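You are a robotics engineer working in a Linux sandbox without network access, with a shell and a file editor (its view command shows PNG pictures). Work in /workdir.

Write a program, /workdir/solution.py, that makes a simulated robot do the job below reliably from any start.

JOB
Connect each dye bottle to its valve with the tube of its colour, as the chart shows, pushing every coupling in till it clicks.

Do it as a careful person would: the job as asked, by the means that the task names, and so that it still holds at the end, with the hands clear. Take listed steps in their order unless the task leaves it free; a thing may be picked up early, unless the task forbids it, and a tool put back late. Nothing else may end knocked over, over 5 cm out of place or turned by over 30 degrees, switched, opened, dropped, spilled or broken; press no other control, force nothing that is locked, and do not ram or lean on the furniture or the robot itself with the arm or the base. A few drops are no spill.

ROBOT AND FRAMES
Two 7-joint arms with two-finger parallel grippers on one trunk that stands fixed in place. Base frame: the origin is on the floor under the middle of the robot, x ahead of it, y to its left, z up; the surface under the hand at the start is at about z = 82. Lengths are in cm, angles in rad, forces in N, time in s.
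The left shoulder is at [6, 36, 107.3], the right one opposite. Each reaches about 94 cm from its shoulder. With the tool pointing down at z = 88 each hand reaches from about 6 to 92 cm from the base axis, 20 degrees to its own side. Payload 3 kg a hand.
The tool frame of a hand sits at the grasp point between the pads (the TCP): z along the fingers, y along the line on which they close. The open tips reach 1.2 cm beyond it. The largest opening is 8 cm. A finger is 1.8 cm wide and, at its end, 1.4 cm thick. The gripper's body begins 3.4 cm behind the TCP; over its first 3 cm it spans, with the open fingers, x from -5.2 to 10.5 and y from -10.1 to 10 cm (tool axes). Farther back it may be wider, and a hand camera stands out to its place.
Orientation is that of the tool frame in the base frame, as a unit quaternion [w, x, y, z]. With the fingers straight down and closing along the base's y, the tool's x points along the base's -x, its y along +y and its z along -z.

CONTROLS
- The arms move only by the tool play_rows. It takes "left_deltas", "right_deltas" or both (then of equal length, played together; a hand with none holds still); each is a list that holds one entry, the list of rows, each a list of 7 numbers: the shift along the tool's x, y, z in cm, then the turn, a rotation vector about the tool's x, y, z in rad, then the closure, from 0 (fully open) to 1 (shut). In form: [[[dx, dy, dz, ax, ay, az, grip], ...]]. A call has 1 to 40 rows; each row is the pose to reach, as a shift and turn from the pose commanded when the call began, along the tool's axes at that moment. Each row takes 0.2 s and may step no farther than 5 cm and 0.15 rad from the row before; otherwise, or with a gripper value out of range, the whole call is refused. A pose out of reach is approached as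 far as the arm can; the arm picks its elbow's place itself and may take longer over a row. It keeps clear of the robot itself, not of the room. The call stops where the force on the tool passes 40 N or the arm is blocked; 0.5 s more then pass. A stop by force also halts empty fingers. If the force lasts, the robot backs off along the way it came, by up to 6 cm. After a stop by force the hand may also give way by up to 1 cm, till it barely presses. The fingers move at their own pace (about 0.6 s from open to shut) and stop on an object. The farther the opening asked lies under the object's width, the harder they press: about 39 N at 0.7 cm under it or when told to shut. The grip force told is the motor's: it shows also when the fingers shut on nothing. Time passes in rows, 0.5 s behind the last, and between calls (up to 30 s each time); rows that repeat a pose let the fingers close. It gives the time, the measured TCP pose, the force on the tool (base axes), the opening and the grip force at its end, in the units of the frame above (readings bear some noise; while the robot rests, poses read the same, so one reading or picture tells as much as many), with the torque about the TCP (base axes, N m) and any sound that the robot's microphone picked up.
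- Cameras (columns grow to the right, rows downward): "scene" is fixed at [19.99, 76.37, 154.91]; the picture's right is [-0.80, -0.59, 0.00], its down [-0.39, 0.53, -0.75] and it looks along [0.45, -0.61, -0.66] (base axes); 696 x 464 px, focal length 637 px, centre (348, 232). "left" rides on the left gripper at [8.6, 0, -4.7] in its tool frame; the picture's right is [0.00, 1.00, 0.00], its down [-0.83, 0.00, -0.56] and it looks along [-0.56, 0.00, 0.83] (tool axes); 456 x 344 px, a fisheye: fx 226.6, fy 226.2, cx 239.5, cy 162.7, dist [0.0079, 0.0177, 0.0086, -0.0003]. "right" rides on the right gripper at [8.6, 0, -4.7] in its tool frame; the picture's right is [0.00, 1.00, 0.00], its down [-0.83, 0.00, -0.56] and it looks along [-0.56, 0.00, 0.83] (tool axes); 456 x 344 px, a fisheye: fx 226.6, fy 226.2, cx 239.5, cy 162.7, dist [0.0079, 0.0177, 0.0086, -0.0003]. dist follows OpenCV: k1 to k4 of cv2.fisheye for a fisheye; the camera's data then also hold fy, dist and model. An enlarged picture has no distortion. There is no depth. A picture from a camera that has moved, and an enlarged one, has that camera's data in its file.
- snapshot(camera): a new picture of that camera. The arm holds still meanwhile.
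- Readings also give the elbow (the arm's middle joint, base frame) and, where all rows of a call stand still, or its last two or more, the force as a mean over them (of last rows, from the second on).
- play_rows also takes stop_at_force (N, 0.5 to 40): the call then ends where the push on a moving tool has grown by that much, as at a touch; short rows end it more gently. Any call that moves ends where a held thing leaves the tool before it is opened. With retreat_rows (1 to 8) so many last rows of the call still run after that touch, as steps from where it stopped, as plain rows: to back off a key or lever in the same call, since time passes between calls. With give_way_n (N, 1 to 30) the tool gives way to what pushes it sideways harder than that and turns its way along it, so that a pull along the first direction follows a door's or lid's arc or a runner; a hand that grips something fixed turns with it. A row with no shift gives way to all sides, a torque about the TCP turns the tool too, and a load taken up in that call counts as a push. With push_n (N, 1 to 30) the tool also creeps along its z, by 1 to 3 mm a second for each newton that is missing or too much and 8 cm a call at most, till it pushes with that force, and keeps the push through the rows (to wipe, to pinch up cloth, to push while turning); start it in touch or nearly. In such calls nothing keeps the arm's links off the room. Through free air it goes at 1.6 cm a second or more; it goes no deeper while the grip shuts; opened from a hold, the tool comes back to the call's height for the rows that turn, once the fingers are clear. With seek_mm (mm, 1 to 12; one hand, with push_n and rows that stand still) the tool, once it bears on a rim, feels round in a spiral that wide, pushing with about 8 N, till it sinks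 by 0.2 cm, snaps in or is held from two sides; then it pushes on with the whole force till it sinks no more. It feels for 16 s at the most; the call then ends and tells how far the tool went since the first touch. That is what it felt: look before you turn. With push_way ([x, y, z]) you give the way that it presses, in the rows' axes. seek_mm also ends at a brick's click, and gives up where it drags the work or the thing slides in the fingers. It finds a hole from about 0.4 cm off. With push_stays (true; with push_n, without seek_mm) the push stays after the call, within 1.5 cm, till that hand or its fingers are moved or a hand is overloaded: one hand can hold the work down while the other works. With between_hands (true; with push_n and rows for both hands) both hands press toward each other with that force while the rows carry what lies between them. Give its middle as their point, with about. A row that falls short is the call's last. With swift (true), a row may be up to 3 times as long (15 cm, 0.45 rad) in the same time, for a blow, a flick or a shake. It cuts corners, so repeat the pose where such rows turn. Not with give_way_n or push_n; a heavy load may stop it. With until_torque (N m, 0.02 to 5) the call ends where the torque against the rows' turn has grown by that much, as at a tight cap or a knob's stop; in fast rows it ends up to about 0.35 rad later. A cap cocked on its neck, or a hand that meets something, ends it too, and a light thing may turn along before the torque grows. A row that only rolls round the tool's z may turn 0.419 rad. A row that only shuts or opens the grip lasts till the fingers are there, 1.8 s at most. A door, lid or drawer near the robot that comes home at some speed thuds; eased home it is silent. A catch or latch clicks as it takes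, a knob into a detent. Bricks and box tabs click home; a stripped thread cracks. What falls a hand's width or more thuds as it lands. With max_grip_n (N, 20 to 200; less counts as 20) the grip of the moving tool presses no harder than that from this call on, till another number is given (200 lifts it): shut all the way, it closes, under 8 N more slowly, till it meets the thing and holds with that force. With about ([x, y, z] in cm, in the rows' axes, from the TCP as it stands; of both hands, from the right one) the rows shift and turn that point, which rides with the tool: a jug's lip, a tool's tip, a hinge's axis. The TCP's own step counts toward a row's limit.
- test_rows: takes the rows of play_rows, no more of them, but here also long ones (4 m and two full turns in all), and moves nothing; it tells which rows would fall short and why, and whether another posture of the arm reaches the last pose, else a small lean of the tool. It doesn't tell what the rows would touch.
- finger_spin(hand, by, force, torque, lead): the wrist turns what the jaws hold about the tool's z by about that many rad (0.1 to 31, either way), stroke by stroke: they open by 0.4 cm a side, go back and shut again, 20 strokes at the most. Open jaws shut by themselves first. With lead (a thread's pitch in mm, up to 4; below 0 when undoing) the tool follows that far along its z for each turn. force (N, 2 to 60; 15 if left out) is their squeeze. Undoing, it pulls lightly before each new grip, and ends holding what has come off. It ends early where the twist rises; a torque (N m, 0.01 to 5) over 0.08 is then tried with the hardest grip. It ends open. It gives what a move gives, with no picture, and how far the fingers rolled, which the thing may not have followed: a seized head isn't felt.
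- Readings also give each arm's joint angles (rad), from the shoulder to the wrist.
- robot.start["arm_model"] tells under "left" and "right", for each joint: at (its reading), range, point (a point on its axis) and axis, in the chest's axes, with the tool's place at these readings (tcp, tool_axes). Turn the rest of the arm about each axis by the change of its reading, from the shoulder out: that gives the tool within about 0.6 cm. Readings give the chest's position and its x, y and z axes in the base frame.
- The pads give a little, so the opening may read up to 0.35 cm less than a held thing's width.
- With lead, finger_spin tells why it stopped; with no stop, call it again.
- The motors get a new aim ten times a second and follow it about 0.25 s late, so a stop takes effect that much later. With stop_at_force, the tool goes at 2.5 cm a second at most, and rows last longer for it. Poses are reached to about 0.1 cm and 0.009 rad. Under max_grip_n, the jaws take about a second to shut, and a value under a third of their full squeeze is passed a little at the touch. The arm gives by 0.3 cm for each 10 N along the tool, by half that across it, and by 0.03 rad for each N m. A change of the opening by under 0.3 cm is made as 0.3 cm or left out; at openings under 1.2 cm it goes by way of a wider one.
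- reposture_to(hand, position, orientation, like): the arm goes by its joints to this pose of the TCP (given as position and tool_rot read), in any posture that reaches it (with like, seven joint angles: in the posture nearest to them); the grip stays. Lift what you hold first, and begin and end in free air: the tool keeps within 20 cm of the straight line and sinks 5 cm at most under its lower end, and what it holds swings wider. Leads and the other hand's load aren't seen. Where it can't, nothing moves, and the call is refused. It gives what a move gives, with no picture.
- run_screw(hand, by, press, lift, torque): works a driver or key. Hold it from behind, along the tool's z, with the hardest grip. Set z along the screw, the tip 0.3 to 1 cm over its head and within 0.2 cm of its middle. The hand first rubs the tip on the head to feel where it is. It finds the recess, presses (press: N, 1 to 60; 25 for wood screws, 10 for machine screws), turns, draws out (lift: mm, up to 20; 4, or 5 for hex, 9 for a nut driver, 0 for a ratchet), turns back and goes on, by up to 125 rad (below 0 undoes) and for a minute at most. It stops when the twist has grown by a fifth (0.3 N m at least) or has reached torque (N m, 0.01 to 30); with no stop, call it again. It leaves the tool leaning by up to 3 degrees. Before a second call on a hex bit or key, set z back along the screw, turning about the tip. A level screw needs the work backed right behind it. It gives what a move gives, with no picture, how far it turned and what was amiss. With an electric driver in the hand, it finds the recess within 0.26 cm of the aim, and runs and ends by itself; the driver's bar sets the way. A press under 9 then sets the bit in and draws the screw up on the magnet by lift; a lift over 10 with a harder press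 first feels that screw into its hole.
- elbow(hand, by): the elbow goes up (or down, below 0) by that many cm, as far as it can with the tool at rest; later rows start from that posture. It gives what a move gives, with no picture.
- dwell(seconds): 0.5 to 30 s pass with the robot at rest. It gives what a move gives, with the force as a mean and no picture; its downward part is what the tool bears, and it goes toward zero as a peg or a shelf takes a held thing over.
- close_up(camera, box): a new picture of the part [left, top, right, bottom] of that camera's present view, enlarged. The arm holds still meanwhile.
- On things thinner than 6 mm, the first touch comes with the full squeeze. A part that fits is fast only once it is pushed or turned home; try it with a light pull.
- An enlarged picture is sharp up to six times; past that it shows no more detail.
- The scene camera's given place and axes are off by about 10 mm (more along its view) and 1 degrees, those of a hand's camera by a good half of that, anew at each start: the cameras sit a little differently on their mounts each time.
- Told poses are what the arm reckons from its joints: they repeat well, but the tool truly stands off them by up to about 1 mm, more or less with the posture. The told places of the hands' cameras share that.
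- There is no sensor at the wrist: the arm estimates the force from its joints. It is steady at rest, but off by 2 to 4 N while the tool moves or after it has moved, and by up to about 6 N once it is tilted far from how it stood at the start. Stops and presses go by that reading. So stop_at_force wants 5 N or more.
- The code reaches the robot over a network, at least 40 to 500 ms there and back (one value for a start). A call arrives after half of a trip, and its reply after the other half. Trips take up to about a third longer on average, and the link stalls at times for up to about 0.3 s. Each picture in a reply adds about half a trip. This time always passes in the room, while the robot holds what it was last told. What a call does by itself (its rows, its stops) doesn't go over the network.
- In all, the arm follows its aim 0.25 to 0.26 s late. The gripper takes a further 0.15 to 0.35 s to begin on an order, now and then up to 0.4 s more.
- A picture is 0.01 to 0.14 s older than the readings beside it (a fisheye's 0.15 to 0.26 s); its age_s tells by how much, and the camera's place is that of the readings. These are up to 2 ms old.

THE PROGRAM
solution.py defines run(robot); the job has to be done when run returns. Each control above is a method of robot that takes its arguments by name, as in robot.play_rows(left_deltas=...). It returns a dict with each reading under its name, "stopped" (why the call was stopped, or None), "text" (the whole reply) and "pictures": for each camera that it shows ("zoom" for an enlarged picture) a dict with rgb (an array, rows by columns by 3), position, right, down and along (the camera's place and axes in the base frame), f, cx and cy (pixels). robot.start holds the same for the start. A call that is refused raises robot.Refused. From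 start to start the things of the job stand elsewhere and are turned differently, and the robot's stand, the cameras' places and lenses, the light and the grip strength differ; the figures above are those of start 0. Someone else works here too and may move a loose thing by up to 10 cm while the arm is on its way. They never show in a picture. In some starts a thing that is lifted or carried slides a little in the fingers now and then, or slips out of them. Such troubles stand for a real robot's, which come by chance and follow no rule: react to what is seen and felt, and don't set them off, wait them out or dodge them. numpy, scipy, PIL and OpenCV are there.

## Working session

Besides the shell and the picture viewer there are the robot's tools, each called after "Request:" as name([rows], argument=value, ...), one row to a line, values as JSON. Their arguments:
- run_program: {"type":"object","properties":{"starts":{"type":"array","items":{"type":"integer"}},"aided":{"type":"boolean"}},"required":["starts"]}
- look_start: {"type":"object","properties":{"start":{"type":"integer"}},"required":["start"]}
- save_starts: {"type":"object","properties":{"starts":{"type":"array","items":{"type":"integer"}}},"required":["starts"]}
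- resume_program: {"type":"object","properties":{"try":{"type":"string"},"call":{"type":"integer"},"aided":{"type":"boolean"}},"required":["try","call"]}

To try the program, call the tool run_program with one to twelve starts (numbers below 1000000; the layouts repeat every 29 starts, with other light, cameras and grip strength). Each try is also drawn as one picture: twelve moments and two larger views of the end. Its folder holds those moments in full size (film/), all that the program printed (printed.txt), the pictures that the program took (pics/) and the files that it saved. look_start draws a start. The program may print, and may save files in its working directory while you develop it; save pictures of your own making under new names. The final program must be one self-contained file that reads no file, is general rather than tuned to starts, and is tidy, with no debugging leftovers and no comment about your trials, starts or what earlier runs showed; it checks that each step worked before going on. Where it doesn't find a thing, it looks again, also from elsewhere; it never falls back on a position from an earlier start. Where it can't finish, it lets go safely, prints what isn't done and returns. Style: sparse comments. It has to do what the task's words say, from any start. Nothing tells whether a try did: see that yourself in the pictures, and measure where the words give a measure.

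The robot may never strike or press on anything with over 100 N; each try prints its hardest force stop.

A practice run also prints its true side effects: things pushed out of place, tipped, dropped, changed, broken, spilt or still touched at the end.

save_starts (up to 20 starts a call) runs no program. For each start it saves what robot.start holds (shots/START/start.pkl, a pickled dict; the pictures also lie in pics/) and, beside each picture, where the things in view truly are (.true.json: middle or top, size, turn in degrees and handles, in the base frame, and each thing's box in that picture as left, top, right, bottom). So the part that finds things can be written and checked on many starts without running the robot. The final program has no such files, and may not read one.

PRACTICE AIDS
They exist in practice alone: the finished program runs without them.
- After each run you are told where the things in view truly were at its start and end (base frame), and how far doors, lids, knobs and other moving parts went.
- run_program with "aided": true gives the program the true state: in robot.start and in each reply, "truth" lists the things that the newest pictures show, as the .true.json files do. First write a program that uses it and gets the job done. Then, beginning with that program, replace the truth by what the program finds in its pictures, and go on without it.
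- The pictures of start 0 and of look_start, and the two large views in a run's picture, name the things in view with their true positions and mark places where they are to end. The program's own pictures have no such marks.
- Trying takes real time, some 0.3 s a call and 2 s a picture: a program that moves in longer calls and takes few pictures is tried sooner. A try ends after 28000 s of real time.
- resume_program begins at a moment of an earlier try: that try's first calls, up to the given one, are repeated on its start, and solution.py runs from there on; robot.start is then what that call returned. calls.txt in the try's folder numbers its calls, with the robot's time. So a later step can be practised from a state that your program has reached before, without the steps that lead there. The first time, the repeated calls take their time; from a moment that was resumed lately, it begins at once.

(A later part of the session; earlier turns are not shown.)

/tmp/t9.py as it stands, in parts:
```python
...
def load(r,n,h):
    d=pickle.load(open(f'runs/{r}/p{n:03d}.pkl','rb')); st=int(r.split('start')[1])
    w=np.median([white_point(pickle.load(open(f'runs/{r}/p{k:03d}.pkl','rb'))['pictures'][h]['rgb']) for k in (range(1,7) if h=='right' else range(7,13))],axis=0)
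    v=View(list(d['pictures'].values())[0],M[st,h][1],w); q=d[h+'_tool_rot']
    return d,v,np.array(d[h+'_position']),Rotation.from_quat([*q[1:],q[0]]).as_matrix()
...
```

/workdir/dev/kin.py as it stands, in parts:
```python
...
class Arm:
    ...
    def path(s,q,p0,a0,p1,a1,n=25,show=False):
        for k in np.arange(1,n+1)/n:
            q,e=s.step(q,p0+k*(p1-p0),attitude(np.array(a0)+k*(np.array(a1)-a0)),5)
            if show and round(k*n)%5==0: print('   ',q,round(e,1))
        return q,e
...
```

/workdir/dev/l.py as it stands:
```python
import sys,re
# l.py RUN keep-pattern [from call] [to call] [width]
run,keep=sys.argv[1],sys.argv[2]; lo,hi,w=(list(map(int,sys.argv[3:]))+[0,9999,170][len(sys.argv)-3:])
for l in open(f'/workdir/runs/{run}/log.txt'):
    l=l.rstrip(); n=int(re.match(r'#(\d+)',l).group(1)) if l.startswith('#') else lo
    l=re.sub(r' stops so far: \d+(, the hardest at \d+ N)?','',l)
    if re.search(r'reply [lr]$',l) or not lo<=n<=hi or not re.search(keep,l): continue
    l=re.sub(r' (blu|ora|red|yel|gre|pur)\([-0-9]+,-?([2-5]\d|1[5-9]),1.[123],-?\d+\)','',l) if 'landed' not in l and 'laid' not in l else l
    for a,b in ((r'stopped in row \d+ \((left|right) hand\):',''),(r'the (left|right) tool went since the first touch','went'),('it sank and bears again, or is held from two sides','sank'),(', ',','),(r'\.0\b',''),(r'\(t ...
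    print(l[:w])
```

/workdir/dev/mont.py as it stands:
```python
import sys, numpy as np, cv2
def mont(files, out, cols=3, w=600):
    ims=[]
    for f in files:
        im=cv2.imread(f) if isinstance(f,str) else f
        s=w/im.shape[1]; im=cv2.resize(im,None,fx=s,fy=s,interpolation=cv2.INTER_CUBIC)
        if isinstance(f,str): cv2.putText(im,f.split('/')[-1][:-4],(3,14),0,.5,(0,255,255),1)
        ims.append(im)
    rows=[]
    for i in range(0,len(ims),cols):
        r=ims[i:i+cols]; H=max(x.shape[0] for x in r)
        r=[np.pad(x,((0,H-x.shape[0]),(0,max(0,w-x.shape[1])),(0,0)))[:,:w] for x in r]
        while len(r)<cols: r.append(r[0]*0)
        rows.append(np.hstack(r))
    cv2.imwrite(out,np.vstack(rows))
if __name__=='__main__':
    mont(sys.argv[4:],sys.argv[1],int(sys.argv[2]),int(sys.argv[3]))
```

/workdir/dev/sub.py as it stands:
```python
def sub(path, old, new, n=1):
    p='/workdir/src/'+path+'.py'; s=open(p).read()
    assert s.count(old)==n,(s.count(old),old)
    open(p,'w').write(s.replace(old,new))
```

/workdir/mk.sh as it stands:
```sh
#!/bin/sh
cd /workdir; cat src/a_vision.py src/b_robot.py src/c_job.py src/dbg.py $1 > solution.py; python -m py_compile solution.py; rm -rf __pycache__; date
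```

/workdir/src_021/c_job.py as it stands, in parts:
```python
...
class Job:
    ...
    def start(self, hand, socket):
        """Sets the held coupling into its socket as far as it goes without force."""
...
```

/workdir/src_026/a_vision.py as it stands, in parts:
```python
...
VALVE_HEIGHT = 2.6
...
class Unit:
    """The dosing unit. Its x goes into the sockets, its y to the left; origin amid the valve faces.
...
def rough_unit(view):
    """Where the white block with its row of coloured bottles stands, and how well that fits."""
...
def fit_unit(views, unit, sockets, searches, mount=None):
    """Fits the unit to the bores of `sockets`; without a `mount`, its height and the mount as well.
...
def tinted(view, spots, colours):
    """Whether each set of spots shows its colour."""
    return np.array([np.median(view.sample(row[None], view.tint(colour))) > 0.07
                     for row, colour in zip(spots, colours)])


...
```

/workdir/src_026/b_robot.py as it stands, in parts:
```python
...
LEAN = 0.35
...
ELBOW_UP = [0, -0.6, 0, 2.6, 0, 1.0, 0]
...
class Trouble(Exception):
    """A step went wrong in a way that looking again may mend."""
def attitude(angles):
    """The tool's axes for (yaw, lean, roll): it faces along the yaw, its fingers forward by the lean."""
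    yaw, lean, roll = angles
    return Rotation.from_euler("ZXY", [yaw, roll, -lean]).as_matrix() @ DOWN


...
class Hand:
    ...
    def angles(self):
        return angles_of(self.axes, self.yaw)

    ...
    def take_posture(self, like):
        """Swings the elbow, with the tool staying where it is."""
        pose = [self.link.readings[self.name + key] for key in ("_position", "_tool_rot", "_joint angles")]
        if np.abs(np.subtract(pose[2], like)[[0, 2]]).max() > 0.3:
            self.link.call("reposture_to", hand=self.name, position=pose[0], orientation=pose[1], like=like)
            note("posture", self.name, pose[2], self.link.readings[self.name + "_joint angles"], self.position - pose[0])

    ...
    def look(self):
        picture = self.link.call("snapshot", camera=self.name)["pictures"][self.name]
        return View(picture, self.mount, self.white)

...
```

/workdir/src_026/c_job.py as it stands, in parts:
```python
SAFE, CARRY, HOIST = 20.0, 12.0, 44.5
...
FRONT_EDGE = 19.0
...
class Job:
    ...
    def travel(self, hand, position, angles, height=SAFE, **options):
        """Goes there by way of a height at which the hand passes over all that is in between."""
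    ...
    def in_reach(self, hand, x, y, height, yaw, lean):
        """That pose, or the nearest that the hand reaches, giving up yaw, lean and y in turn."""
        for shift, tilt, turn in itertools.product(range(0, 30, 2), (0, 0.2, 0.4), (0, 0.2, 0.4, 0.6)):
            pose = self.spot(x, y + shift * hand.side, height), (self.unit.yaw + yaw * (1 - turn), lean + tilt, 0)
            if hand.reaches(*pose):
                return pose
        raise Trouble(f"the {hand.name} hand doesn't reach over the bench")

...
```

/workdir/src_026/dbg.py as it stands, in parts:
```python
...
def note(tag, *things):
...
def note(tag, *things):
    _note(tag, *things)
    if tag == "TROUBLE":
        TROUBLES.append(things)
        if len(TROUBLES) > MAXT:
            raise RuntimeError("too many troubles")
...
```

View /workdir/pics/m.png

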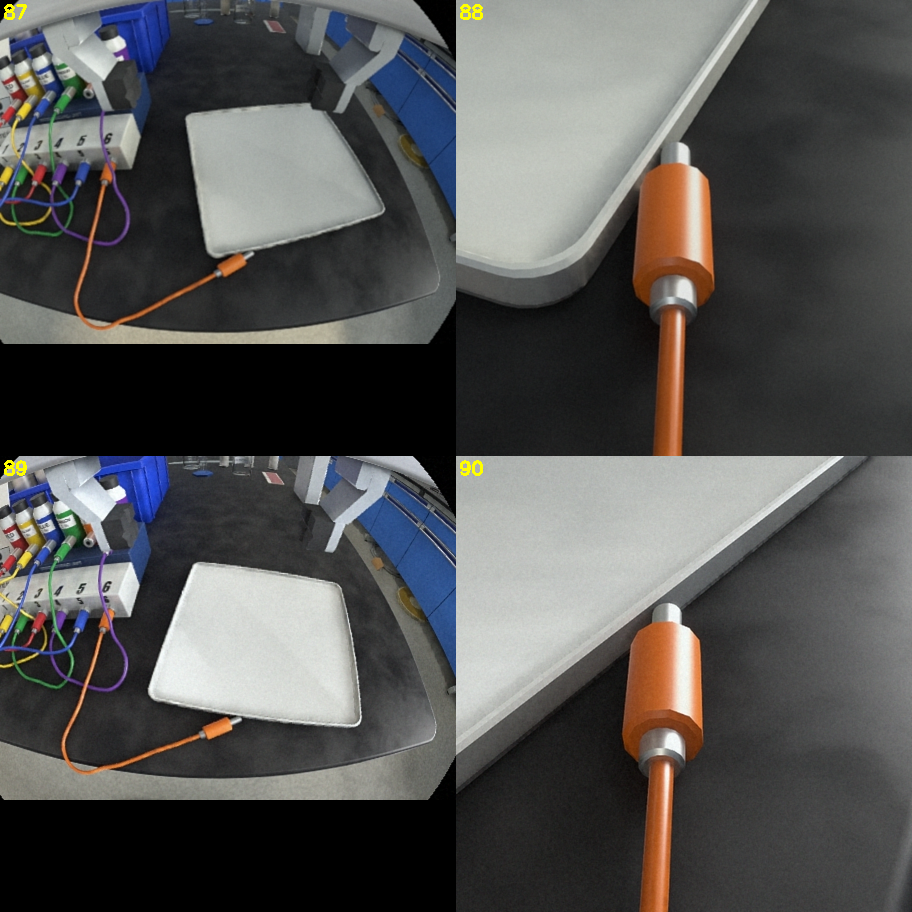

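```bash
cd /workdir && cat > /tmp/t40.py <<'E'
exec(open('/workdir/dev/off.py').read())
rows=[]
for r in sorted(glob.glob('/workdir/runs/02[36]_*')):
    last=None
    for l in open(r+'/log.txt'):
        m=re.match(r'#(\d+) p\d+ t(\d+) (\S+) ?(.*)',l)
        if not m: continue
        n,t,tag,rest=m.groups()
        if tag=='near': last=ast.literal_eval(re.findall(r'\[[-0-9., ]+\]',rest)[0])
        if tag=='touch' and last:
            v=[ast.literal_eval(x) for x in re.findall(r'\[[-0-9., e]+\]',rest)]
            side=1 if rest.startswith('left') else -1
            if float(rest.split()[1])>0: continue
            ang,j=np.array(v[0]),np.array(v[2])
            along=attitude(ang)[:,2]; wrist=np.array(last)-20.7*along-[6,36*side,107.3]
            twist=side*(ang[0]-np.arctan2(wrist[1],wrist[0]))
            rows.append((r[-7:],n,side,round(float(np.hypot(*wrist[:2])),1),round(float(twist),2),ang[:2].tolist(),j.round(2).tolist())); last=None
for x in sorted(rows,key=lambda x:x[3]):
    if x[3]<42 and (x[4]>0.7 or abs(x[6][2])>0.9): print(*x)
E
python /tmp/t40.py
```

```text
start34 579 -1 32.6 1.56 [-0.97, 0.33] [-0.84, -0.36, 1.54, 2.95, 0.15, 0.23, 1.5]
start55 503 -1 33.5 1.16 [-0.91, 0.38] [-1.51, -0.35, 1.72, 2.9, -0.34, 0.03, 1.5]
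start53 522 -1 34.0 1.25 [-0.97, 0.36] [-1.47, -0.3, 1.7, 2.89, -0.37, 0.1, 1.59]
start63 625 -1 34.0 1.65 [-1.04, 0.36] [-0.87, -0.61, 1.75, 2.86, 0.75, 0.38, 1.18]
start55 387 -1 34.1 1.5 [-1.19, 0.37] [-1.24, -0.64, 1.83, 2.84, 0.88, 0.34, 0.94]
start53 430 -1 34.4 1.36 [-0.97, 0.37] [-1.33, -0.32, 1.7, 2.88, -0.27, 0.14, 1.63]
start34 374 -1 36.4 1.67 [-0.88, 0.36] [-0.93, -0.33, 1.74, 2.83, -0.07, 0.3, 1.76]
start42 613 -1 36.5 1.59 [-0.9, 0.37] [-0.92, -0.44, 1.7, 2.83, 0.21, 0.31, 1.48]
start63 386 -1 36.7 1.68 [-0.89, 0.37] [-0.93, -0.37, 1.76, 2.82, -0.01, 0.31, 1.74]
start55 296 -1 36.8 1.53 [-1.05, 0.38] [-1.32, -0.3, 1.77, 2.81, -0.33, 0.26, 1.84]
start50 714 -1 37.8 1.69 [-1.2, 0.37] [-1.3, -0.35, 1.81, 2.78, -0.05, 0.33, 1.77]
start65 571 -1 38.0 1.15 [-0.95, 0.35] [0.28, 0.08, -0.26, 2.7, -1.04, 0.31, 1.96]
start55 181 -1 38.2 1.56 [-1.03, 0.38] [-1.33, -0.34, 1.86, 2.77, -0.2, 0.27, 1.77]
start50 505 -1 38.9 1.55 [-0.87, 0.36] [-1.19, -0.36, 1.9, 2.75, -0.07, 0.27, 1.66]
start55 649 -1 39.0 1.2 [-0.91, 0.36] [-0.11, 0.13, 0.22, 2.65, -1.12, 0.36, 2.08]
start64 603 -1 39.3 1.56 [-1.16, 0.39] [-1.53, -0.26, 1.86, 2.73, -0.41, 0.35, 1.9]
start64 618 -1 39.4 1.56 [-1.17, 0.37] [-1.35, -0.47, 1.83, 2.74, 0.25, 0.32, 1.43]
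start65 469 -1 39.8 1.18 [-0.96, 0.32] [-0.5, 0.13, 0.55, 2.64, -1.03, 0.39, 1.96]
start65 367 -1 40.6 1.33 [-0.96, 0.37] [-1.47, -0.57, 2.0, 2.67, 0.61, 0.25, 0.96]
start34 183 -1 40.7 1.62 [-0.69, 0.35] [-1.05, -0.34, 1.98, 2.7, -0.11, 0.33, 1.75]
start63 189 -1 40.9 1.63 [-0.71, 0.36] [-1.03, -0.37, 1.98, 2.69, -0.05, 0.34, 1.73]
start64 489 -1 41.0 1.57 [-1.09, 0.38] [-1.33, -0.5, 1.89, 2.69, 0.29, 0.33, 1.41]
start59 642 -1 41.1 1.26 [-0.96, 0.35] [-0.4, 0.16, 0.56, 2.6, -1.05, 0.46, 2.08]
start53 174 -1 41.3 1.72 [-1.04, 0.34] [-1.27, -0.37, 1.98, 2.68, -0.01, 0.38, 1.77]
start42 403 -1 41.6 1.01 [-0.33, 0.36] [-0.16, 0.24, 0.65, 2.55, -1.26, 0.42, 1.97]
start33 711 -1 41.9 1.14 [-1.02, 0.36] [0.12, 0.2, -0.15, 2.57, -1.01, 0.32, 1.96]
```

```bash
cd /workdir && python dev/l.py 026_start61 "." 392 450 230 | grep -v "^#[0-9]* p[0-9]* t[0-9]* \(track\|posture\)" | head -30; echo; python dev/l.py 026_start64 "." 312 370 230 | grep -v "^#[0-9]* p[0-9]* t[0-9]* \(track\|posture\)" | head -30; grep -h "TROUBLE.*left the tool" runs/026_start6[14]/log.txt | cut -c1-500
```

```text
#393 p61 t895 survey left [-.03,35.59,17.38]
#394 p62 t895 seen blue [68.5,34.43,83.2] [1,-.01,0] [2.91,37.48,-1.43] 0 False [0,None] TRUE ([68.6,34.5,83.2],0,0)
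#394 p62 t895 seen blue [68.49,30.41,83.22] [1,.01,0] [3,33.47,-1.42] 0 True [0,None] TRUE ([68.5,30.5,83.2],0,0)
#394 p62 t895 ADVANCE blue 4 left 0 .9 TRUE ([68.6,34.5,83.2],0,0) ([68.5,30.5,83.2],0,0)
#397 p63 t899 near blue [68.34,34.48,83.44] [1,0,.01] .98 TRUE ([68.6,34.5,83.2],0,0)
#400 p63 t906 touch left 0 0 [0,.26,0] 2.92 True [.04,0,.43] [.061,.478,-.035,2.147,.017,.25,.019]
#403 p63 t911 touch left 0 0 [0,.26,0] 2.92 True [.02,.03,.4] [.068,.48,-.04,2.145,.012,.257,.024]
#404 p63 t913 width 1.29
#407 p63 t919 reply l the held thing left the tool
#407 p63 t919 TROUBLE the left hand was stopped: the held thing left the tool
#414 p64 t933 survey left [-.11,37.63,17.18]
#415 p65 t933 seen blue [69.6,34.8,83.18] [.97,-.25,0] [4,37.88,-1.45] 0 False [0,None] TRUE ([69.5,34.7,83.3],-15,3)
#415 p65 t933 seen blue [68.79,29.97,83.18] [.96,-.28,0] [3.3,33.04,-1.45] 0 True [.05,None] TRUE ([68.8,29.9,83.2],-16,0)
#415 p65 t933 ADVANCE blue 4 left 0 .9 TRUE ([69.5,34.7,83.3],-15,3) ([68.8,29.9,83.2],-16,0)
#418 p66 t938 near blue [69.34,34.79,83.55] [.97,-.24,-.05] .98 TRUE ([69.5,34.7,83.3],-15,3)
#421 p66 t944 touch left 0 0 [-.24,.2,0] 2.92 True [.01,.02,.35] [.002,.506,.016,2.063,.108,.375,-.328]
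#424 p66 t950 touch left 0 0 [-.24,.2,0] 2.92 True [.02,0,.33] [.01,.506,.007,2.065,.103,.37,-.312]
#425 p66 t952 width 1.29
#430 p66 t970 top [-8.02,-25.3,42.18] [-1.07,.71,0] blu(-11,-26,9.3,-39) blu(-7,-26,44,-58)
#432 p66 t976 landed [-12.12,-18.56,10.07] [-1.07,.26,-.01] blu(-12,-19,11.5,-62) blu(-12,-23,.7,-54) ora(3,25,1.2,1) ora(3,29,1.2,1)
#438 p69 t985 gauge blue [57.69,-11.14,92.75] [.97,-.03,-.25] .76 [.36,0,-1.01] [1,-.01,0] 1.29 TRUE ([58,-11.1,92.4],-4,15)
#443 p69 t994 aim [-.02,.25,0] blue [61.02,-9.14,85.9] socket [64.5,-9.27,84.81] [.731,.679,-.031,1.703,-.258,.581,.895] TRUE ([61.7,-9.1,84.7],-1,1)
#444 p69 t998 in True [.16,.02,-.04] [-2,.3,-2] blue [61.71,-9.18,85.88] TRUE ([62.4,-9.2,84.6],-1,1)
#445 p69 t1003 pressed [.64,-.04,-.02] [-9.9,2.8,1] blue [62.19,-9.25,85.9] TRUE ([62.9,-9.2,84.7],-1,1)

#312 p51 t633 survey right [4.06,-24.72,17.36]
#313 p52 t633 seen purple [66.64,-25.86,82.88] [.98,-.18,-.01] [7.45,-22.87,-1.85] 0 False [None,1.44]
#313 p52 t633 seen purple [65.92,-29.81,82.86] [.99,-.16,-.01] [6.78,-26.82,-1.87] 0 True [None,0]
#313 p52 t633 ADVANCE purple 3 right 0 1.44
#316 p53 t637 near purple [66.31,-25.86,83.27] [.99,-.17,0] .98
#319 p53 t642 touch right 0 1.58 [.46,.25,0] 3.72 True [.08,-.02,.45] [.101,.461,.066,2.168,.166,.283,-.461]
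#322 p53 t647 touch right 0 1.58 [.46,.25,0] 3.72 True [.03,-.03,.39] [.093,.463,.073,2.169,.175,.276,-.463]
#323 p53 t649 width 1.3
#326 p53 t654 reply r heard: thud the held thing left the tool
#326 p53 t654 TROUBLE the right hand was stopped: the held thing left the tool
#333 p54 t667 survey right [4.5,-22.94,17.46]
#334 p55 t667 seen purple [66.86,-25.75,82.89] [1,.02,-.01] [7.67,-22.75,-1.84] 0 False [None,.87]
#334 p55 t667 seen purple [67.27,-30.26,82.84] [1,0,-.01] [8.13,-27.26,-1.89] 0 True [None,0]
#334 p55 t667 ADVANCE purple 3 right 0 .87
#337 p56 t672 near purple [66.56,-25.73,83.31] [1,.05,-.01] 1
#340 p56 t677 touch right 0 .8 [.47,.24,0] 3.86 True [.07,-.02,.52] [.028,.468,.131,2.154,.059,.3,-.384]
#343 p56 t682 touch right 0 .8 [.47,.24,0] 3.86 True [.05,.06,.38] [.016,.473,.145,2.154,.068,.293,-.396]
#344 p56 t684 width 1.28
#349 p56 t696 top [-8.08,-21.13,41.98] [-1.06,.71,0]
#351 p56 t702 landed [-12.08,-14.22,10.14] [-1.06,.25,0] blu(4,33,1.1,0) blu(4,37,1.1,0) ora(4,26,1.1,1) ora(4,29,1.1,0)
#355 p58 t707 gauge purple [52.95,-6.7,92.07] [.98,-.01,-.2] .92 [.9,.2,-1.22] [1,0,.04] 1.28
#364 p58 t726 hold [-.01,.04,-.14] [5.1,-1.2,25.2] [2.18,-1.333,-1.906,2.138,-1.868,.346,-.387]
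#365 p58 t728 aim [-.01,.21,.1] purple [55.2,-5.15,85.86] socket [59.24,-4.89,84.5] [-1.918,-.468,2.536,2.232,.614,.349,.157]
#366 p58 t732 in True [.29,.02,0] [-2.7,.6,-1.5] purple [56.08,-5.16,85.82]
#367 p58 t736 pressed [.79,.02,-.06] [-10.2,.6,1.6] purple [56.58,-5.17,85.76]
#368 p58 t738 reply r heard: snap
#368 p58 t738 push 21 False ['snap'] [.55,.02,.07] [-16.7,-2,-.2] purple [57.13,-5.16,85.83]
#407 p63 t919 TROUBLE the left hand was stopped: stopped in row 6 (left hand): the held thing left the tool; the commanded pose is now the measured one blu(3,33,1.2,-16) blu(4,38,1.3,-15) ora(3,25,1.2,1) ora(3,29,1.2,0) [[0.07, 0.178, -0.045, 2.11, 0.003, 0.595, 0.024], [-0.119, -0.56, -0.302, 2.55, -0.099, 0.946, -0.344]]
#326 p53 t654 TROUBLE the right hand was stopped: stopped in row 6 (right hand): the held thing left the tool; the commanded pose is now the measured one blu(4,33,1.1,0) blu(4,37,1.1,0) ora(4,26,1.1,1) ora(4,29,1.1,0) [[-0.079, -0.627, -0.204, 2.609, -0.084, 0.956, -0.216], [0.113, 0.136, 0.04, 2.124, 0.11, 0.651, -0.393]]
```

```bash
cd /workdir && python dev/l.py 026_start33 "." 604 620 200; echo; python dev/l.py 026_start42 "." 262 276 200; echo; python dev/l.py 026_start61 "." 272 288 200; echo;  python dev/l.py 026_start59 "." 405 414 200; echo; python dev/l.py 026_start63 "." 545 572 200; echo; for r in runs/026_*; do echo $r $(grep -h " scene " $r/log.txt | grep -o "\[.*\]") $(grep -h " track " $r/log.txt | python -c "
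import sys,re,ast,numpy as np
d=np.array([ast.literal_eval(re.search(r'track (\[.*?\])',l).group(1)) for l in sys.stdin]); print(d[:,:2].sum(0).round(1), np.abs(d[:,:2]).max().round(2))"); done
```

```text
#604 p89 t1401 posture left [1.176,-1.21,-.89,2.562,-.946,1.456,.749] [-.012,-.672,-.01,2.649,-.003,.967,-.017] [.02,-.03,0]
#604 p89 t1401 PLUGGED 4 blu(-11,-21,.7,-55)
#606 p89 t1405 survey right [-9.02,-21.02,17.35]
#607 p90 t1405 seen blue [52.11,-33.47,83.07] [.58,-.82,-.03] [-11.61,-21.12,-1.53] 0 False [0,0] TRUE ([52.5,-33.6,82.7],-55,0)
#607 p90 t1405 ADVANCE blue 8 right 0 .9 TRUE ([63.4,-19.1,84.6],-2,0) ([52.5,-33.6,82.7],-55,0)
#610 p91 t1411 near blue [52.18,-33.29,82.84] [.58,-.82,-.02] .98 TRUE ([52.5,-33.6,82.7],-55,0)
#613 p91 t1418 reply r the force on the tool passed its limit at 40 N 
#613 p91 t1418 touch right 0 0 [-.95,.36,0] 2.92 True [-.02,.02,-.09] [-.26,.225,.309,2.527,-1.126,.417,2.042]
#614 p91 t1420 width 1.3
#618 p92 t1429 track [-.06,.03,0] -2.62 [5,8,10] 3 6 False
#620 p93 t1432 gauge blue [57.93,-12.54,92.75] [.93,-.04,-.35] .78 [.45,.03,-.74] [1,0,.02] 1.3 TRUE ([58.5,-12.6,92.5],-5,21)

#263 p43 t521 survey left [-8.95,-12.58,17.41]
#264 p44 t521 seen red [36.46,-4.76,83.18] [.52,-.85,-.04] [-12.72,-12.09,-1.53] 0 False [0,.35] TRUE ([36.6,-5.1,82.7],-60,0)
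#264 p44 t521 ADVANCE red 6 left 0 0 TRUE ([48.3,9.2,84.6],-1,0) ([36.6,-5.1,82.7],-60,0)
#267 p45 t526 near red [36.47,-4.62,83.06] [.5,-.87,-.02] .94 TRUE ([36.6,-5.1,82.7],-60,0)
#270 p45 t532 reply l the force on the tool passed its limit at 40 N 
#270 p45 t532 touch left 0 0 [-1.05,.36,0] 2.92 True [-.03,-.03,-.27] [.728,.307,.201,2.587,.093,-.099,-.237]
#271 p45 t534 width 1.3
#275 p46 t542 track [0,-.02,0] -.92 [3,4,5,6,8,10,11] 7 6 False

#272 p46 t618 posture right [.812,-1.117,-.977,2.47,-.895,1.346,.271] [-.12,-.56,-.304,2.545,-.101,.949,-.349] [0,.02,0]
#272 p46 t618 PLUGGED 2 blu(4,34,1,0) blu(4,38,1,0) ora(4,26,1,0) ora(4,30,1,0) red(-13,-12,.5,-60)
#274 p46 t621 survey left [-8.94,-12.56,17.31]
#275 p47 t621 seen red [51.55,-14.89,83.28] [.5,-.86,-.04] [-12.8,-11.88,-1.53] 0 False [0,0] TRUE ([51.7,-15.1,82.7],-60,0)
#275 p47 t621 ADVANCE red 6 left 0 .09 TRUE ([63.3,-.9,84.6],0,0) ([51.7,-15.1,82.7],-60,0)
#278 p48 t627 near red [51.58,-14.71,83.09] [.51,-.86,-.02] .93 TRUE ([51.7,-15.1,82.7],-60,0)
#281 p48 t634 touch left 0 0 [-1.03,.36,0] 2.92 False [-.01,-.04,-.28] [.279,.724,.524,1.922,-.75,.293,.291]
#282 p48 t636 reply l the force on the tool passed its limit at 40 N 
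#282 p48 t636 width 1.33
#286 p49 t645 track [.03,0,0] -.23 [3,4,5,6,8,10,11] 7 5 False
#288 p50 t648 gauge red [57.84,5.27,92.58] [.94,-.03,-.35] .96 [.63,-.06,-1.08] [1,-.02,.02] 1.29 TRUE ([58.1,5.3,92.2],-4,21)

#407 p62 t864 hold [-.04,-.02,.04] [1.8,3.1,26.1] [2.496,-1.124,-1.967,2.007,-1.918,.433,-.028]
#408 p62 t866 aim [0,.36,.1] purple [64.42,-13.69,91.68] socket [68.21,-13.51,90.95] [-.4,.463,.738,2.135,-.852,.394,.997]
#409 p62 t870 in True [.18,.03,-.07] [-3.5,-.2,-.5] purple [65.18,-13.65,91.61]
#410 p62 t874 pressed [.68,.04,-.05] [-10.4,-1.9,1.8] purple [65.68,-13.64,91.63]
#411 p62 t876 reply r heard: snap the force on the tool passed its limit at 40 N 
#411 p62 t876 push 21 True ['snap'] [.6,.01,.02] [.2,-1.3,1] purple [66.28,-13.63,91.65]

#549 p81 t1034 aim [-.01,.24,0] orange [46.19,-8.47,85.43] socket [49.82,-8.35,84.61] [.572,.45,.269,2.117,-.632,.499,1.34] TRUE ([47,-8.5,84.7],-1,1)
#550 p81 t1036 in True [.05,.11,-.05] [-2.8,-.4,-1.6] orange [46.84,-8.39,85.43] TRUE ([47.7,-8.4,84.6],-1,1)
#551 p81 t1041 pressed [.22,.09,-.08] [-6.9,1.1,-1.1] orange [47.01,-8.41,85.4] TRUE ([47.8,-8.4,84.6],0,1)
#552 p81 t1045 pressed [.27,.08,-.08] [-7.3,2,-2] orange [47.06,-8.42,85.4] TRUE ([47.9,-8.4,84.6],0,1)
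#554 p81 t1047 aim [-.01,.24,0] orange [46.15,-8.54,85.63] socket [49.82,-8.35,84.61] [.576,.447,.265,2.121,-.627,.496,1.335] TRUE ([47,-8.6,84.8],0,1)
#555 p81 t1050 in True [-.09,.03,.2] [-3.2,-.7,-.9] orange [46.7,-8.47,85.68] TRUE ([47.5,-8.5,84.9],-1,1)
#556 p81 t1054 pressed [.1,.02,.02] [-7.9,0,-3.1] orange [46.89,-8.48,85.5] TRUE ([47.7,-8.5,84.7],0,1)
#557 p81 t1058 pressed [.61,-.1,.06] [-8,-2.3,-3.1] orange [47.4,-8.6,85.54] TRUE ([48.2,-8.6,84.7],-1,3)
#566 p82 t1074 posture left [.063,-.627,-.452,2.564,-.227,.97,-.227] [-.103,-.592,-.302,2.569,-.112,.955,-.316] [-.02,-.01,-.01]
#568 p83 t1078 track [.26,-.15,-.05] .23 [5] 2 4 False
#570 p84 t1080 inside 5 orange [49,-8.48,84.58] [1,-.02,-.03] .35 [1.41,.03,.03] TRUE ([46.9,-9.2,82.8],-9,4)
#570 p84 t1080 TROUBLE the orange coupling is no longer in its socket ora(-3,-11,.8,-9) [[-.103,-.592,-.302,2.567,-.113,.955,-.316],[-.096,.03,.663,2.566,-.229,.293,.782]]

runs/026_start31 [65.77, -8.65, 84.58] [0. 0.1] 0.2
runs/026_start33 [64.21, -12.98, 84.77] [-1.9 -4.7] 4.7
runs/026_start34 [49.23, 1.96, 84.69] [ 0.1 -0.2] 0.21
runs/026_start42 [49.21, 7.04, 84.71] [4.5 0.2] 3.86
runs/026_start47 [69.16, -12.9, 84.6] [ 0.2 -0.2] 0.34
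runs/026_start49 [69.09, -3.2, 84.53] [1.1 0.6] 0.92
runs/026_start59 [59.13, -2.9, 84.56] [7.6 0.5] 3.07
runs/026_start61 [64.27, -3.04, 84.81] [5.8 1. ] 3.29
runs/026_start62 [64.16, -13.11, 84.54] [1.5 0.8] 1.17
runs/026_start63 [49.18, 2.05, 84.61] [ 0.9 -0.3] 0.26
runs/026_start64 [59.08, -2.91, 84.73] [ 0.3 -0.1] 0.18
runs/026_start65 [59.18, -8.03, 84.68] [-0. -1.4] 1.41
```

```bash
cd /workdir && for s in 33 42 59 61 62 65 49; do echo == $s; python - <<E
import re,ast,numpy as np
L=open('/workdir/runs/026_start$s/log.txt').read().split('\n')
T=[l for l in L if ' track ' in l]
for i,l in enumerate(T):
    d=np.array(ast.literal_eval(re.search(r'track (\[.*?\])',l).group(1)))
    if np.abs(d[:2]).max()>0.7: print(l); print('    next:',T[i+1] if i+1<len(T) else '')
E
done
```

```text
== 33
#581 p86 t1346 track [-3.35, -4.7, -0.16] 25.2 [4] 4 1 True
    next: #583 p87 t1349 track [-0.1, -0.07, -0.16] -2.53 [5, 8, 10] 4 6 False
== 42
#454 p68 t908 track [3.86, 0.2, 0.15] -6.0 [] 4 4 True
    next: #456 p69 t910 track [0.13, -0.24, 0.15] -0.23 [4, 5, 8, 10] 4 5 False
== 59
#445 p66 t950 track [3.07, 0.99, -0.19] -9.0 [] 4 3 True
    next: #447 p67 t953 track [0.03, 0.09, -0.19] 0.16 [4, 5, 8, 10] 4 5 False
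#490 p72 t1048 track [2.43, -0.18, 0.0] -7.77 [5] 4 1 True
    next: #492 p73 t1051 track [0.52, -0.08, 0.0] 2.46 [4, 5, 8, 10] 4 5 False
== 61
#434 p67 t979 track [3.29, 0.48, 0.17] -9.0 [] 4 4 True
    next: #436 p68 t982 track [-0.06, 0.01, 0.17] -1.37 [4, 5, 8, 10] 4 5 False
#568 p88 t1287 track [2.11, 0.57, -0.17] 4.97 [] 2 3 True
    next: #570 p89 t1291 track [0.1, 0.02, -0.17] -0.62 [10] 2 6 False
== 62
#454 p71 t953 track [1.17, 1.0, 0.06] -7.36 [10] 4 5 True
    next: #456 p72 t955 track [0.21, -0.11, 0.06] 0.44 [5, 8, 10] 4 6 False
== 65
#251 p44 t486 track [-0.16, -1.41, 0.13] 3.37 [3, 4, 5, 8, 10, 11] 8 5 False
    next: #288 p49 t554 track [-0.02, -0.02, 0.0] 3.33 [3, 4, 5, 6, 8, 10, 11] 7 6 False
== 49
#546 p83 t1140 track [0.92, 0.71, 0.02] -3.0 [] 2 5 True
    next: #548 p84 t1143 track [0.07, -0.11, 0.02] 0.05 [10] 2 6 False
```

```bash
cd /workdir && cat dev/sub.py && python - <<'E'
import sys; sys.path.insert(0,'dev')
from sub import sub
sub('c_job','''        for aside, height in ((-4.5, 12.6 + 0.8 * z), (4.5, 17.5), (-7, 20), (7, 20)):
            self.travel(hand, *self.in_reach(hand, -6, y + aside, height, 0, LEAN), height=CARRY, step=2.5, settle=2)
            view = hand.look()
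            for wide in (False, True):
                guess = rough_unit(view)[0] if wide else self.unit
                guess = Unit([*guess.origin[:2], hand.bench + VALVE_HEIGHT], guess.yaw)
                unit, _, seen = fit_unit([view], guess, free, (1.8, 0.8, 0.4) if wide else (1.3, 0.4), hand.mount)
                dyes = tinted(view, unit.dyes, self.wanted[6:]).sum()
                note("track", unit.origin - self.unit.origin, np.degrees(unit.yaw), seen, len(free), dyes, wide)
                if dyes >= 2 + wide and len(seen) >= enough:
                    self.unit, self.lost = unit, False
                    return seen
''','''        stands = (-4.5, 12.6 + 0.8 * z), (4.5, 17.5), (-7, 20), (7, 20)
        for wide, (aside, height) in itertools.product((False, True), stands):
            self.travel(hand, *self.in_reach(hand, -6, y + aside, height, 0, LEAN), height=CARRY, step=2.5, settle=2)
            view = hand.look()
            guess = wide and rough_unit(view)[0] or self.unit
            guess = Unit([*guess.origin[:2], hand.bench + VALVE_HEIGHT], guess.yaw)
            unit, _, seen = fit_unit([view], guess, free, (1.8, 0.8, 0.4) if wide else (1.3, 0.4), hand.mount)
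            dyes = tinted(view, unit.dyes, self.wanted[6:]).sum()
            note("track", unit.origin - self.unit.origin, np.degrees(unit.yaw), seen, len(free), dyes, wide)
            if dyes >= 2 + 2 * wide and len(seen) >= enough:
                self.unit, self.lost = unit, False
                return seen
''')
sub('c_job','''        angles[1] = np.clip(angles[1], *((0.1, 0.47) if socket < 6 else (0.27, 0.7)))
''','''        lean = np.clip(angles[1], *((0.1, 0.47) if socket < 6 else (0.27, 0.7)))
        note("lean", angles[1], lean)
        if abs(lean - angles[1]) > 0.08:
            raise Trouble(f"the {hand.held.colour} coupling has tilted in the fingers")
        angles[1] = lean
''')
sub('c_job','''            hand.take_posture(ELBOW_UP)
''','''            with contextlib.suppress(Trouble):
                hand.take_posture(ELBOW_UP)
''')
E
grep -h " gauge " runs/026_*/log.txt | python -c "
import sys,re,ast,numpy as np
v=[[ast.literal_eval(x) for x in re.findall(r'\[[-0-9., e]+\]',l)] for l in sys.stdin]
p=np.array([x[3][2] for x in v]); print(len(p)); print(np.sort(p).round(2))
print(np.sort([x[2][0] for x in v]).round(2))
"
```

```text
def sub(path, old, new, n=1):
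    p='/workdir/src/'+path+'.py'; s=open(p).read()
    assert s.count(old)==n,(s.count(old),old)
    open(p,'w').write(s.replace(old,new))
153
[-0.09 -0.06 -0.04 -0.04 -0.04 -0.04 -0.03 -0.03 -0.03 -0.03 -0.03 -0.02
 -0.02 -0.02 -0.01 -0.01 -0.01 -0.01 -0.01 -0.01 -0.01 -0.01 -0.01 -0.01
 -0.01 -0.01 -0.01 -0.   -0.   -0.   -0.    0.   -0.   -0.   -0.    0.
 -0.   -0.   -0.    0.    0.   -0.   -0.    0.   -0.    0.01  0.01  0.01
  0.01  0.01  0.01  0.01  0.01  0.01  0.01  0.01  0.01  0.01  0.01  0.01
  0.01  0.01  0.01  0.01  0.01  0.01  0.01  0.01  0.01  0.02  0.02  0.02
  0.02  0.02  0.02  0.02  0.02  0.02  0.02  0.02  0.02  0.02  0.02  0.02
  0.02  0.02  0.02  0.02  0.02  0.02  0.02  0.02  0.02  0.02  0.02  0.02
  0.02  0.02  0.02  0.02  0.02  0.02  0.03  0.03  0.03  0.03  0.03  0.03
  0.03  0.03  0.03  0.03  0.03  0.03  0.03  0.03  0.03  0.03  0.03  0.03
  0.03  0.03  0.04  0.04  0.04  0.04  0.04  0.04  0.04  0.05  0.05  0.05
  0.05  0.05  0.05  0.05  0.06  0.06  0.06  0.06  0.06  0.06  0.06  0.07
  0.07  0.07  0.08  0.09  0.12  0.13  0.22  0.24  0.25]
[-0.34 -0.1  -0.02  0.02  0.12  0.16  0.17  0.19  0.2   0.2   0.2   0.22
  0.22  0.22  0.23  0.23  0.23  0.25  0.25  0.26  0.26  0.27  0.27  0.27
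  0.28  0.28  0.29  0.29  0.29  0.29  0.3   0.3   0.31  0.31  0.31  0.32
  0.33  0.33  0.34  0.34  0.34  0.34  0.35  0.35  0.36  0.36  0.36  0.36
  0.37  0.37  0.38  0.38  0.38  0.39  0.39  0.39  0.39  0.4   0.4   0.4
  0.4   0.4   0.41  0.41  0.41  0.41  0.42  0.42  0.42  0.42  0.43  0.43
  0.43  0.44  0.44  0.45  0.45  0.45  0.45  0.45  0.45  0.46  0.46  0.46
  0.46  0.46  0.46  0.47  0.48  0.48  0.49  0.49  0.5   0.5   0.51  0.51
  0.52  0.52  0.53  0.53  0.54  0.54  0.54  0.54  0.54  0.54  0.55  0.55
  0.55  0.56  0.57  0.57  0.59  0.59  0.6   0.61  0.62  0.62  0.63  0.63
  0.64  0.64  0.65  0.66  0.66  0.67  0.67  0.68  0.68  0.68  0.69  0.7
  0.71  0.72  0.73  0.74  0.75  0.76  0.76  0.77  0.78  0.79  0.8   0.84
  0.86  0.89  0.9   0.9   0.97  1.04  1.21  1.22  1.6 ]
```

```bash
cd /workdir && python - <<'E'
import sys; sys.path.insert(0,'dev')
from sub import sub
sub('c_job','dyes >= 2 + 2 * wide','dyes >= 2 + wide')
sub('c_job','np.array([-FRONT_EDGE, self.unit.places[socket, 1]])','np.array([self.edge - self.unit.origin[0], self.unit.places[socket, 1]])')
E
cat > /tmp/t41.py <<'E'
import pickle,glob,numpy as np,re
for r in sorted(glob.glob('/workdir/runs/02[036]_*')):
    first={}; out=[]
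    ps=sorted(glob.glob(r+'/p*.pkl'))
    touched={}
    for l in open(r+'/log.txt'):
        m=re.match(r'#\d+ p(\d+) t\d+ near (\w+)',l)
        if m: touched.setdefault(m.group(2),int(m.group(1)))
    st=int(r.split('start')[1])%29
    for p in ps:
        n=int(p[-7:-4]); d=pickle.load(open(p,'rb'))
        for t in d.get('truth',[]):
            if t['name'].endswith('tube') and n<=touched.get(t['name'].split()[0],0):
                c=np.array(t.get('centre',t.get('middle')))
                f=first.setdefault(t['name'],c)
                if np.linalg.norm(f-c)>1.5: out.append((t['name'],n,(c-f).round(1).tolist())); first[t['name']]=c
    print(r[-11:],out)
E
python /tmp/t41.py; python -c "
import pickle
d=pickle.load(open('/workdir/runs/026_start31/p010.pkl','rb')); print([t['name'] for t in d['truth']])"
```

```text
/020_start0 []
020_start13 []
020_start18 []
/020_start2 []
020_start24 []
020_start27 []
023_start29 []
023_start31 []
023_start33 []
023_start34 []
023_start42 []
023_start47 []
023_start49 []
023_start50 []
023_start53 []
023_start55 []
026_start31 []
026_start33 []
026_start34 []
026_start42 []
026_start47 []
026_start49 []
026_start59 []
026_start61 []
026_start62 []
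026_start63 []
026_start64 []
026_start65 []
['red tube', 'red coupling', 'red coupling', 'yellow tube', 'yellow coupling', 'yellow coupling', 'blue tube', 'blue coupling', 'blue coupling', 'green tube', 'green coupling', 'green coupling', 'orange tube', 'orange coupling', 'orange coupling', 'purple tube']
```

```bash
cd /workdir && cat > src/x7.py <<'E'
LIMIT, MAXT = 12, 8
_learn = Job.learn_scene
def learn_scene(self):
    _learn(self)
    seed = int(self.link.robot.start["pictures"]["scene"]["rgb"].astype(np.int64).sum()) % 6
    if seed < 3:
        shift, turn = [((4, -8, 0), 0.1), ((-6, 6, 0), -0.15), ((7, 4.2, 0), 0.0)][seed]
        self.unit = Unit(self.unit.origin + shift, self.unit.yaw + turn)
        note("CORRUPT", shift, turn)
Job.learn_scene = learn_scene
E
./mk.sh src/x7.py
```

```text
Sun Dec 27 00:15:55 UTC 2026
```

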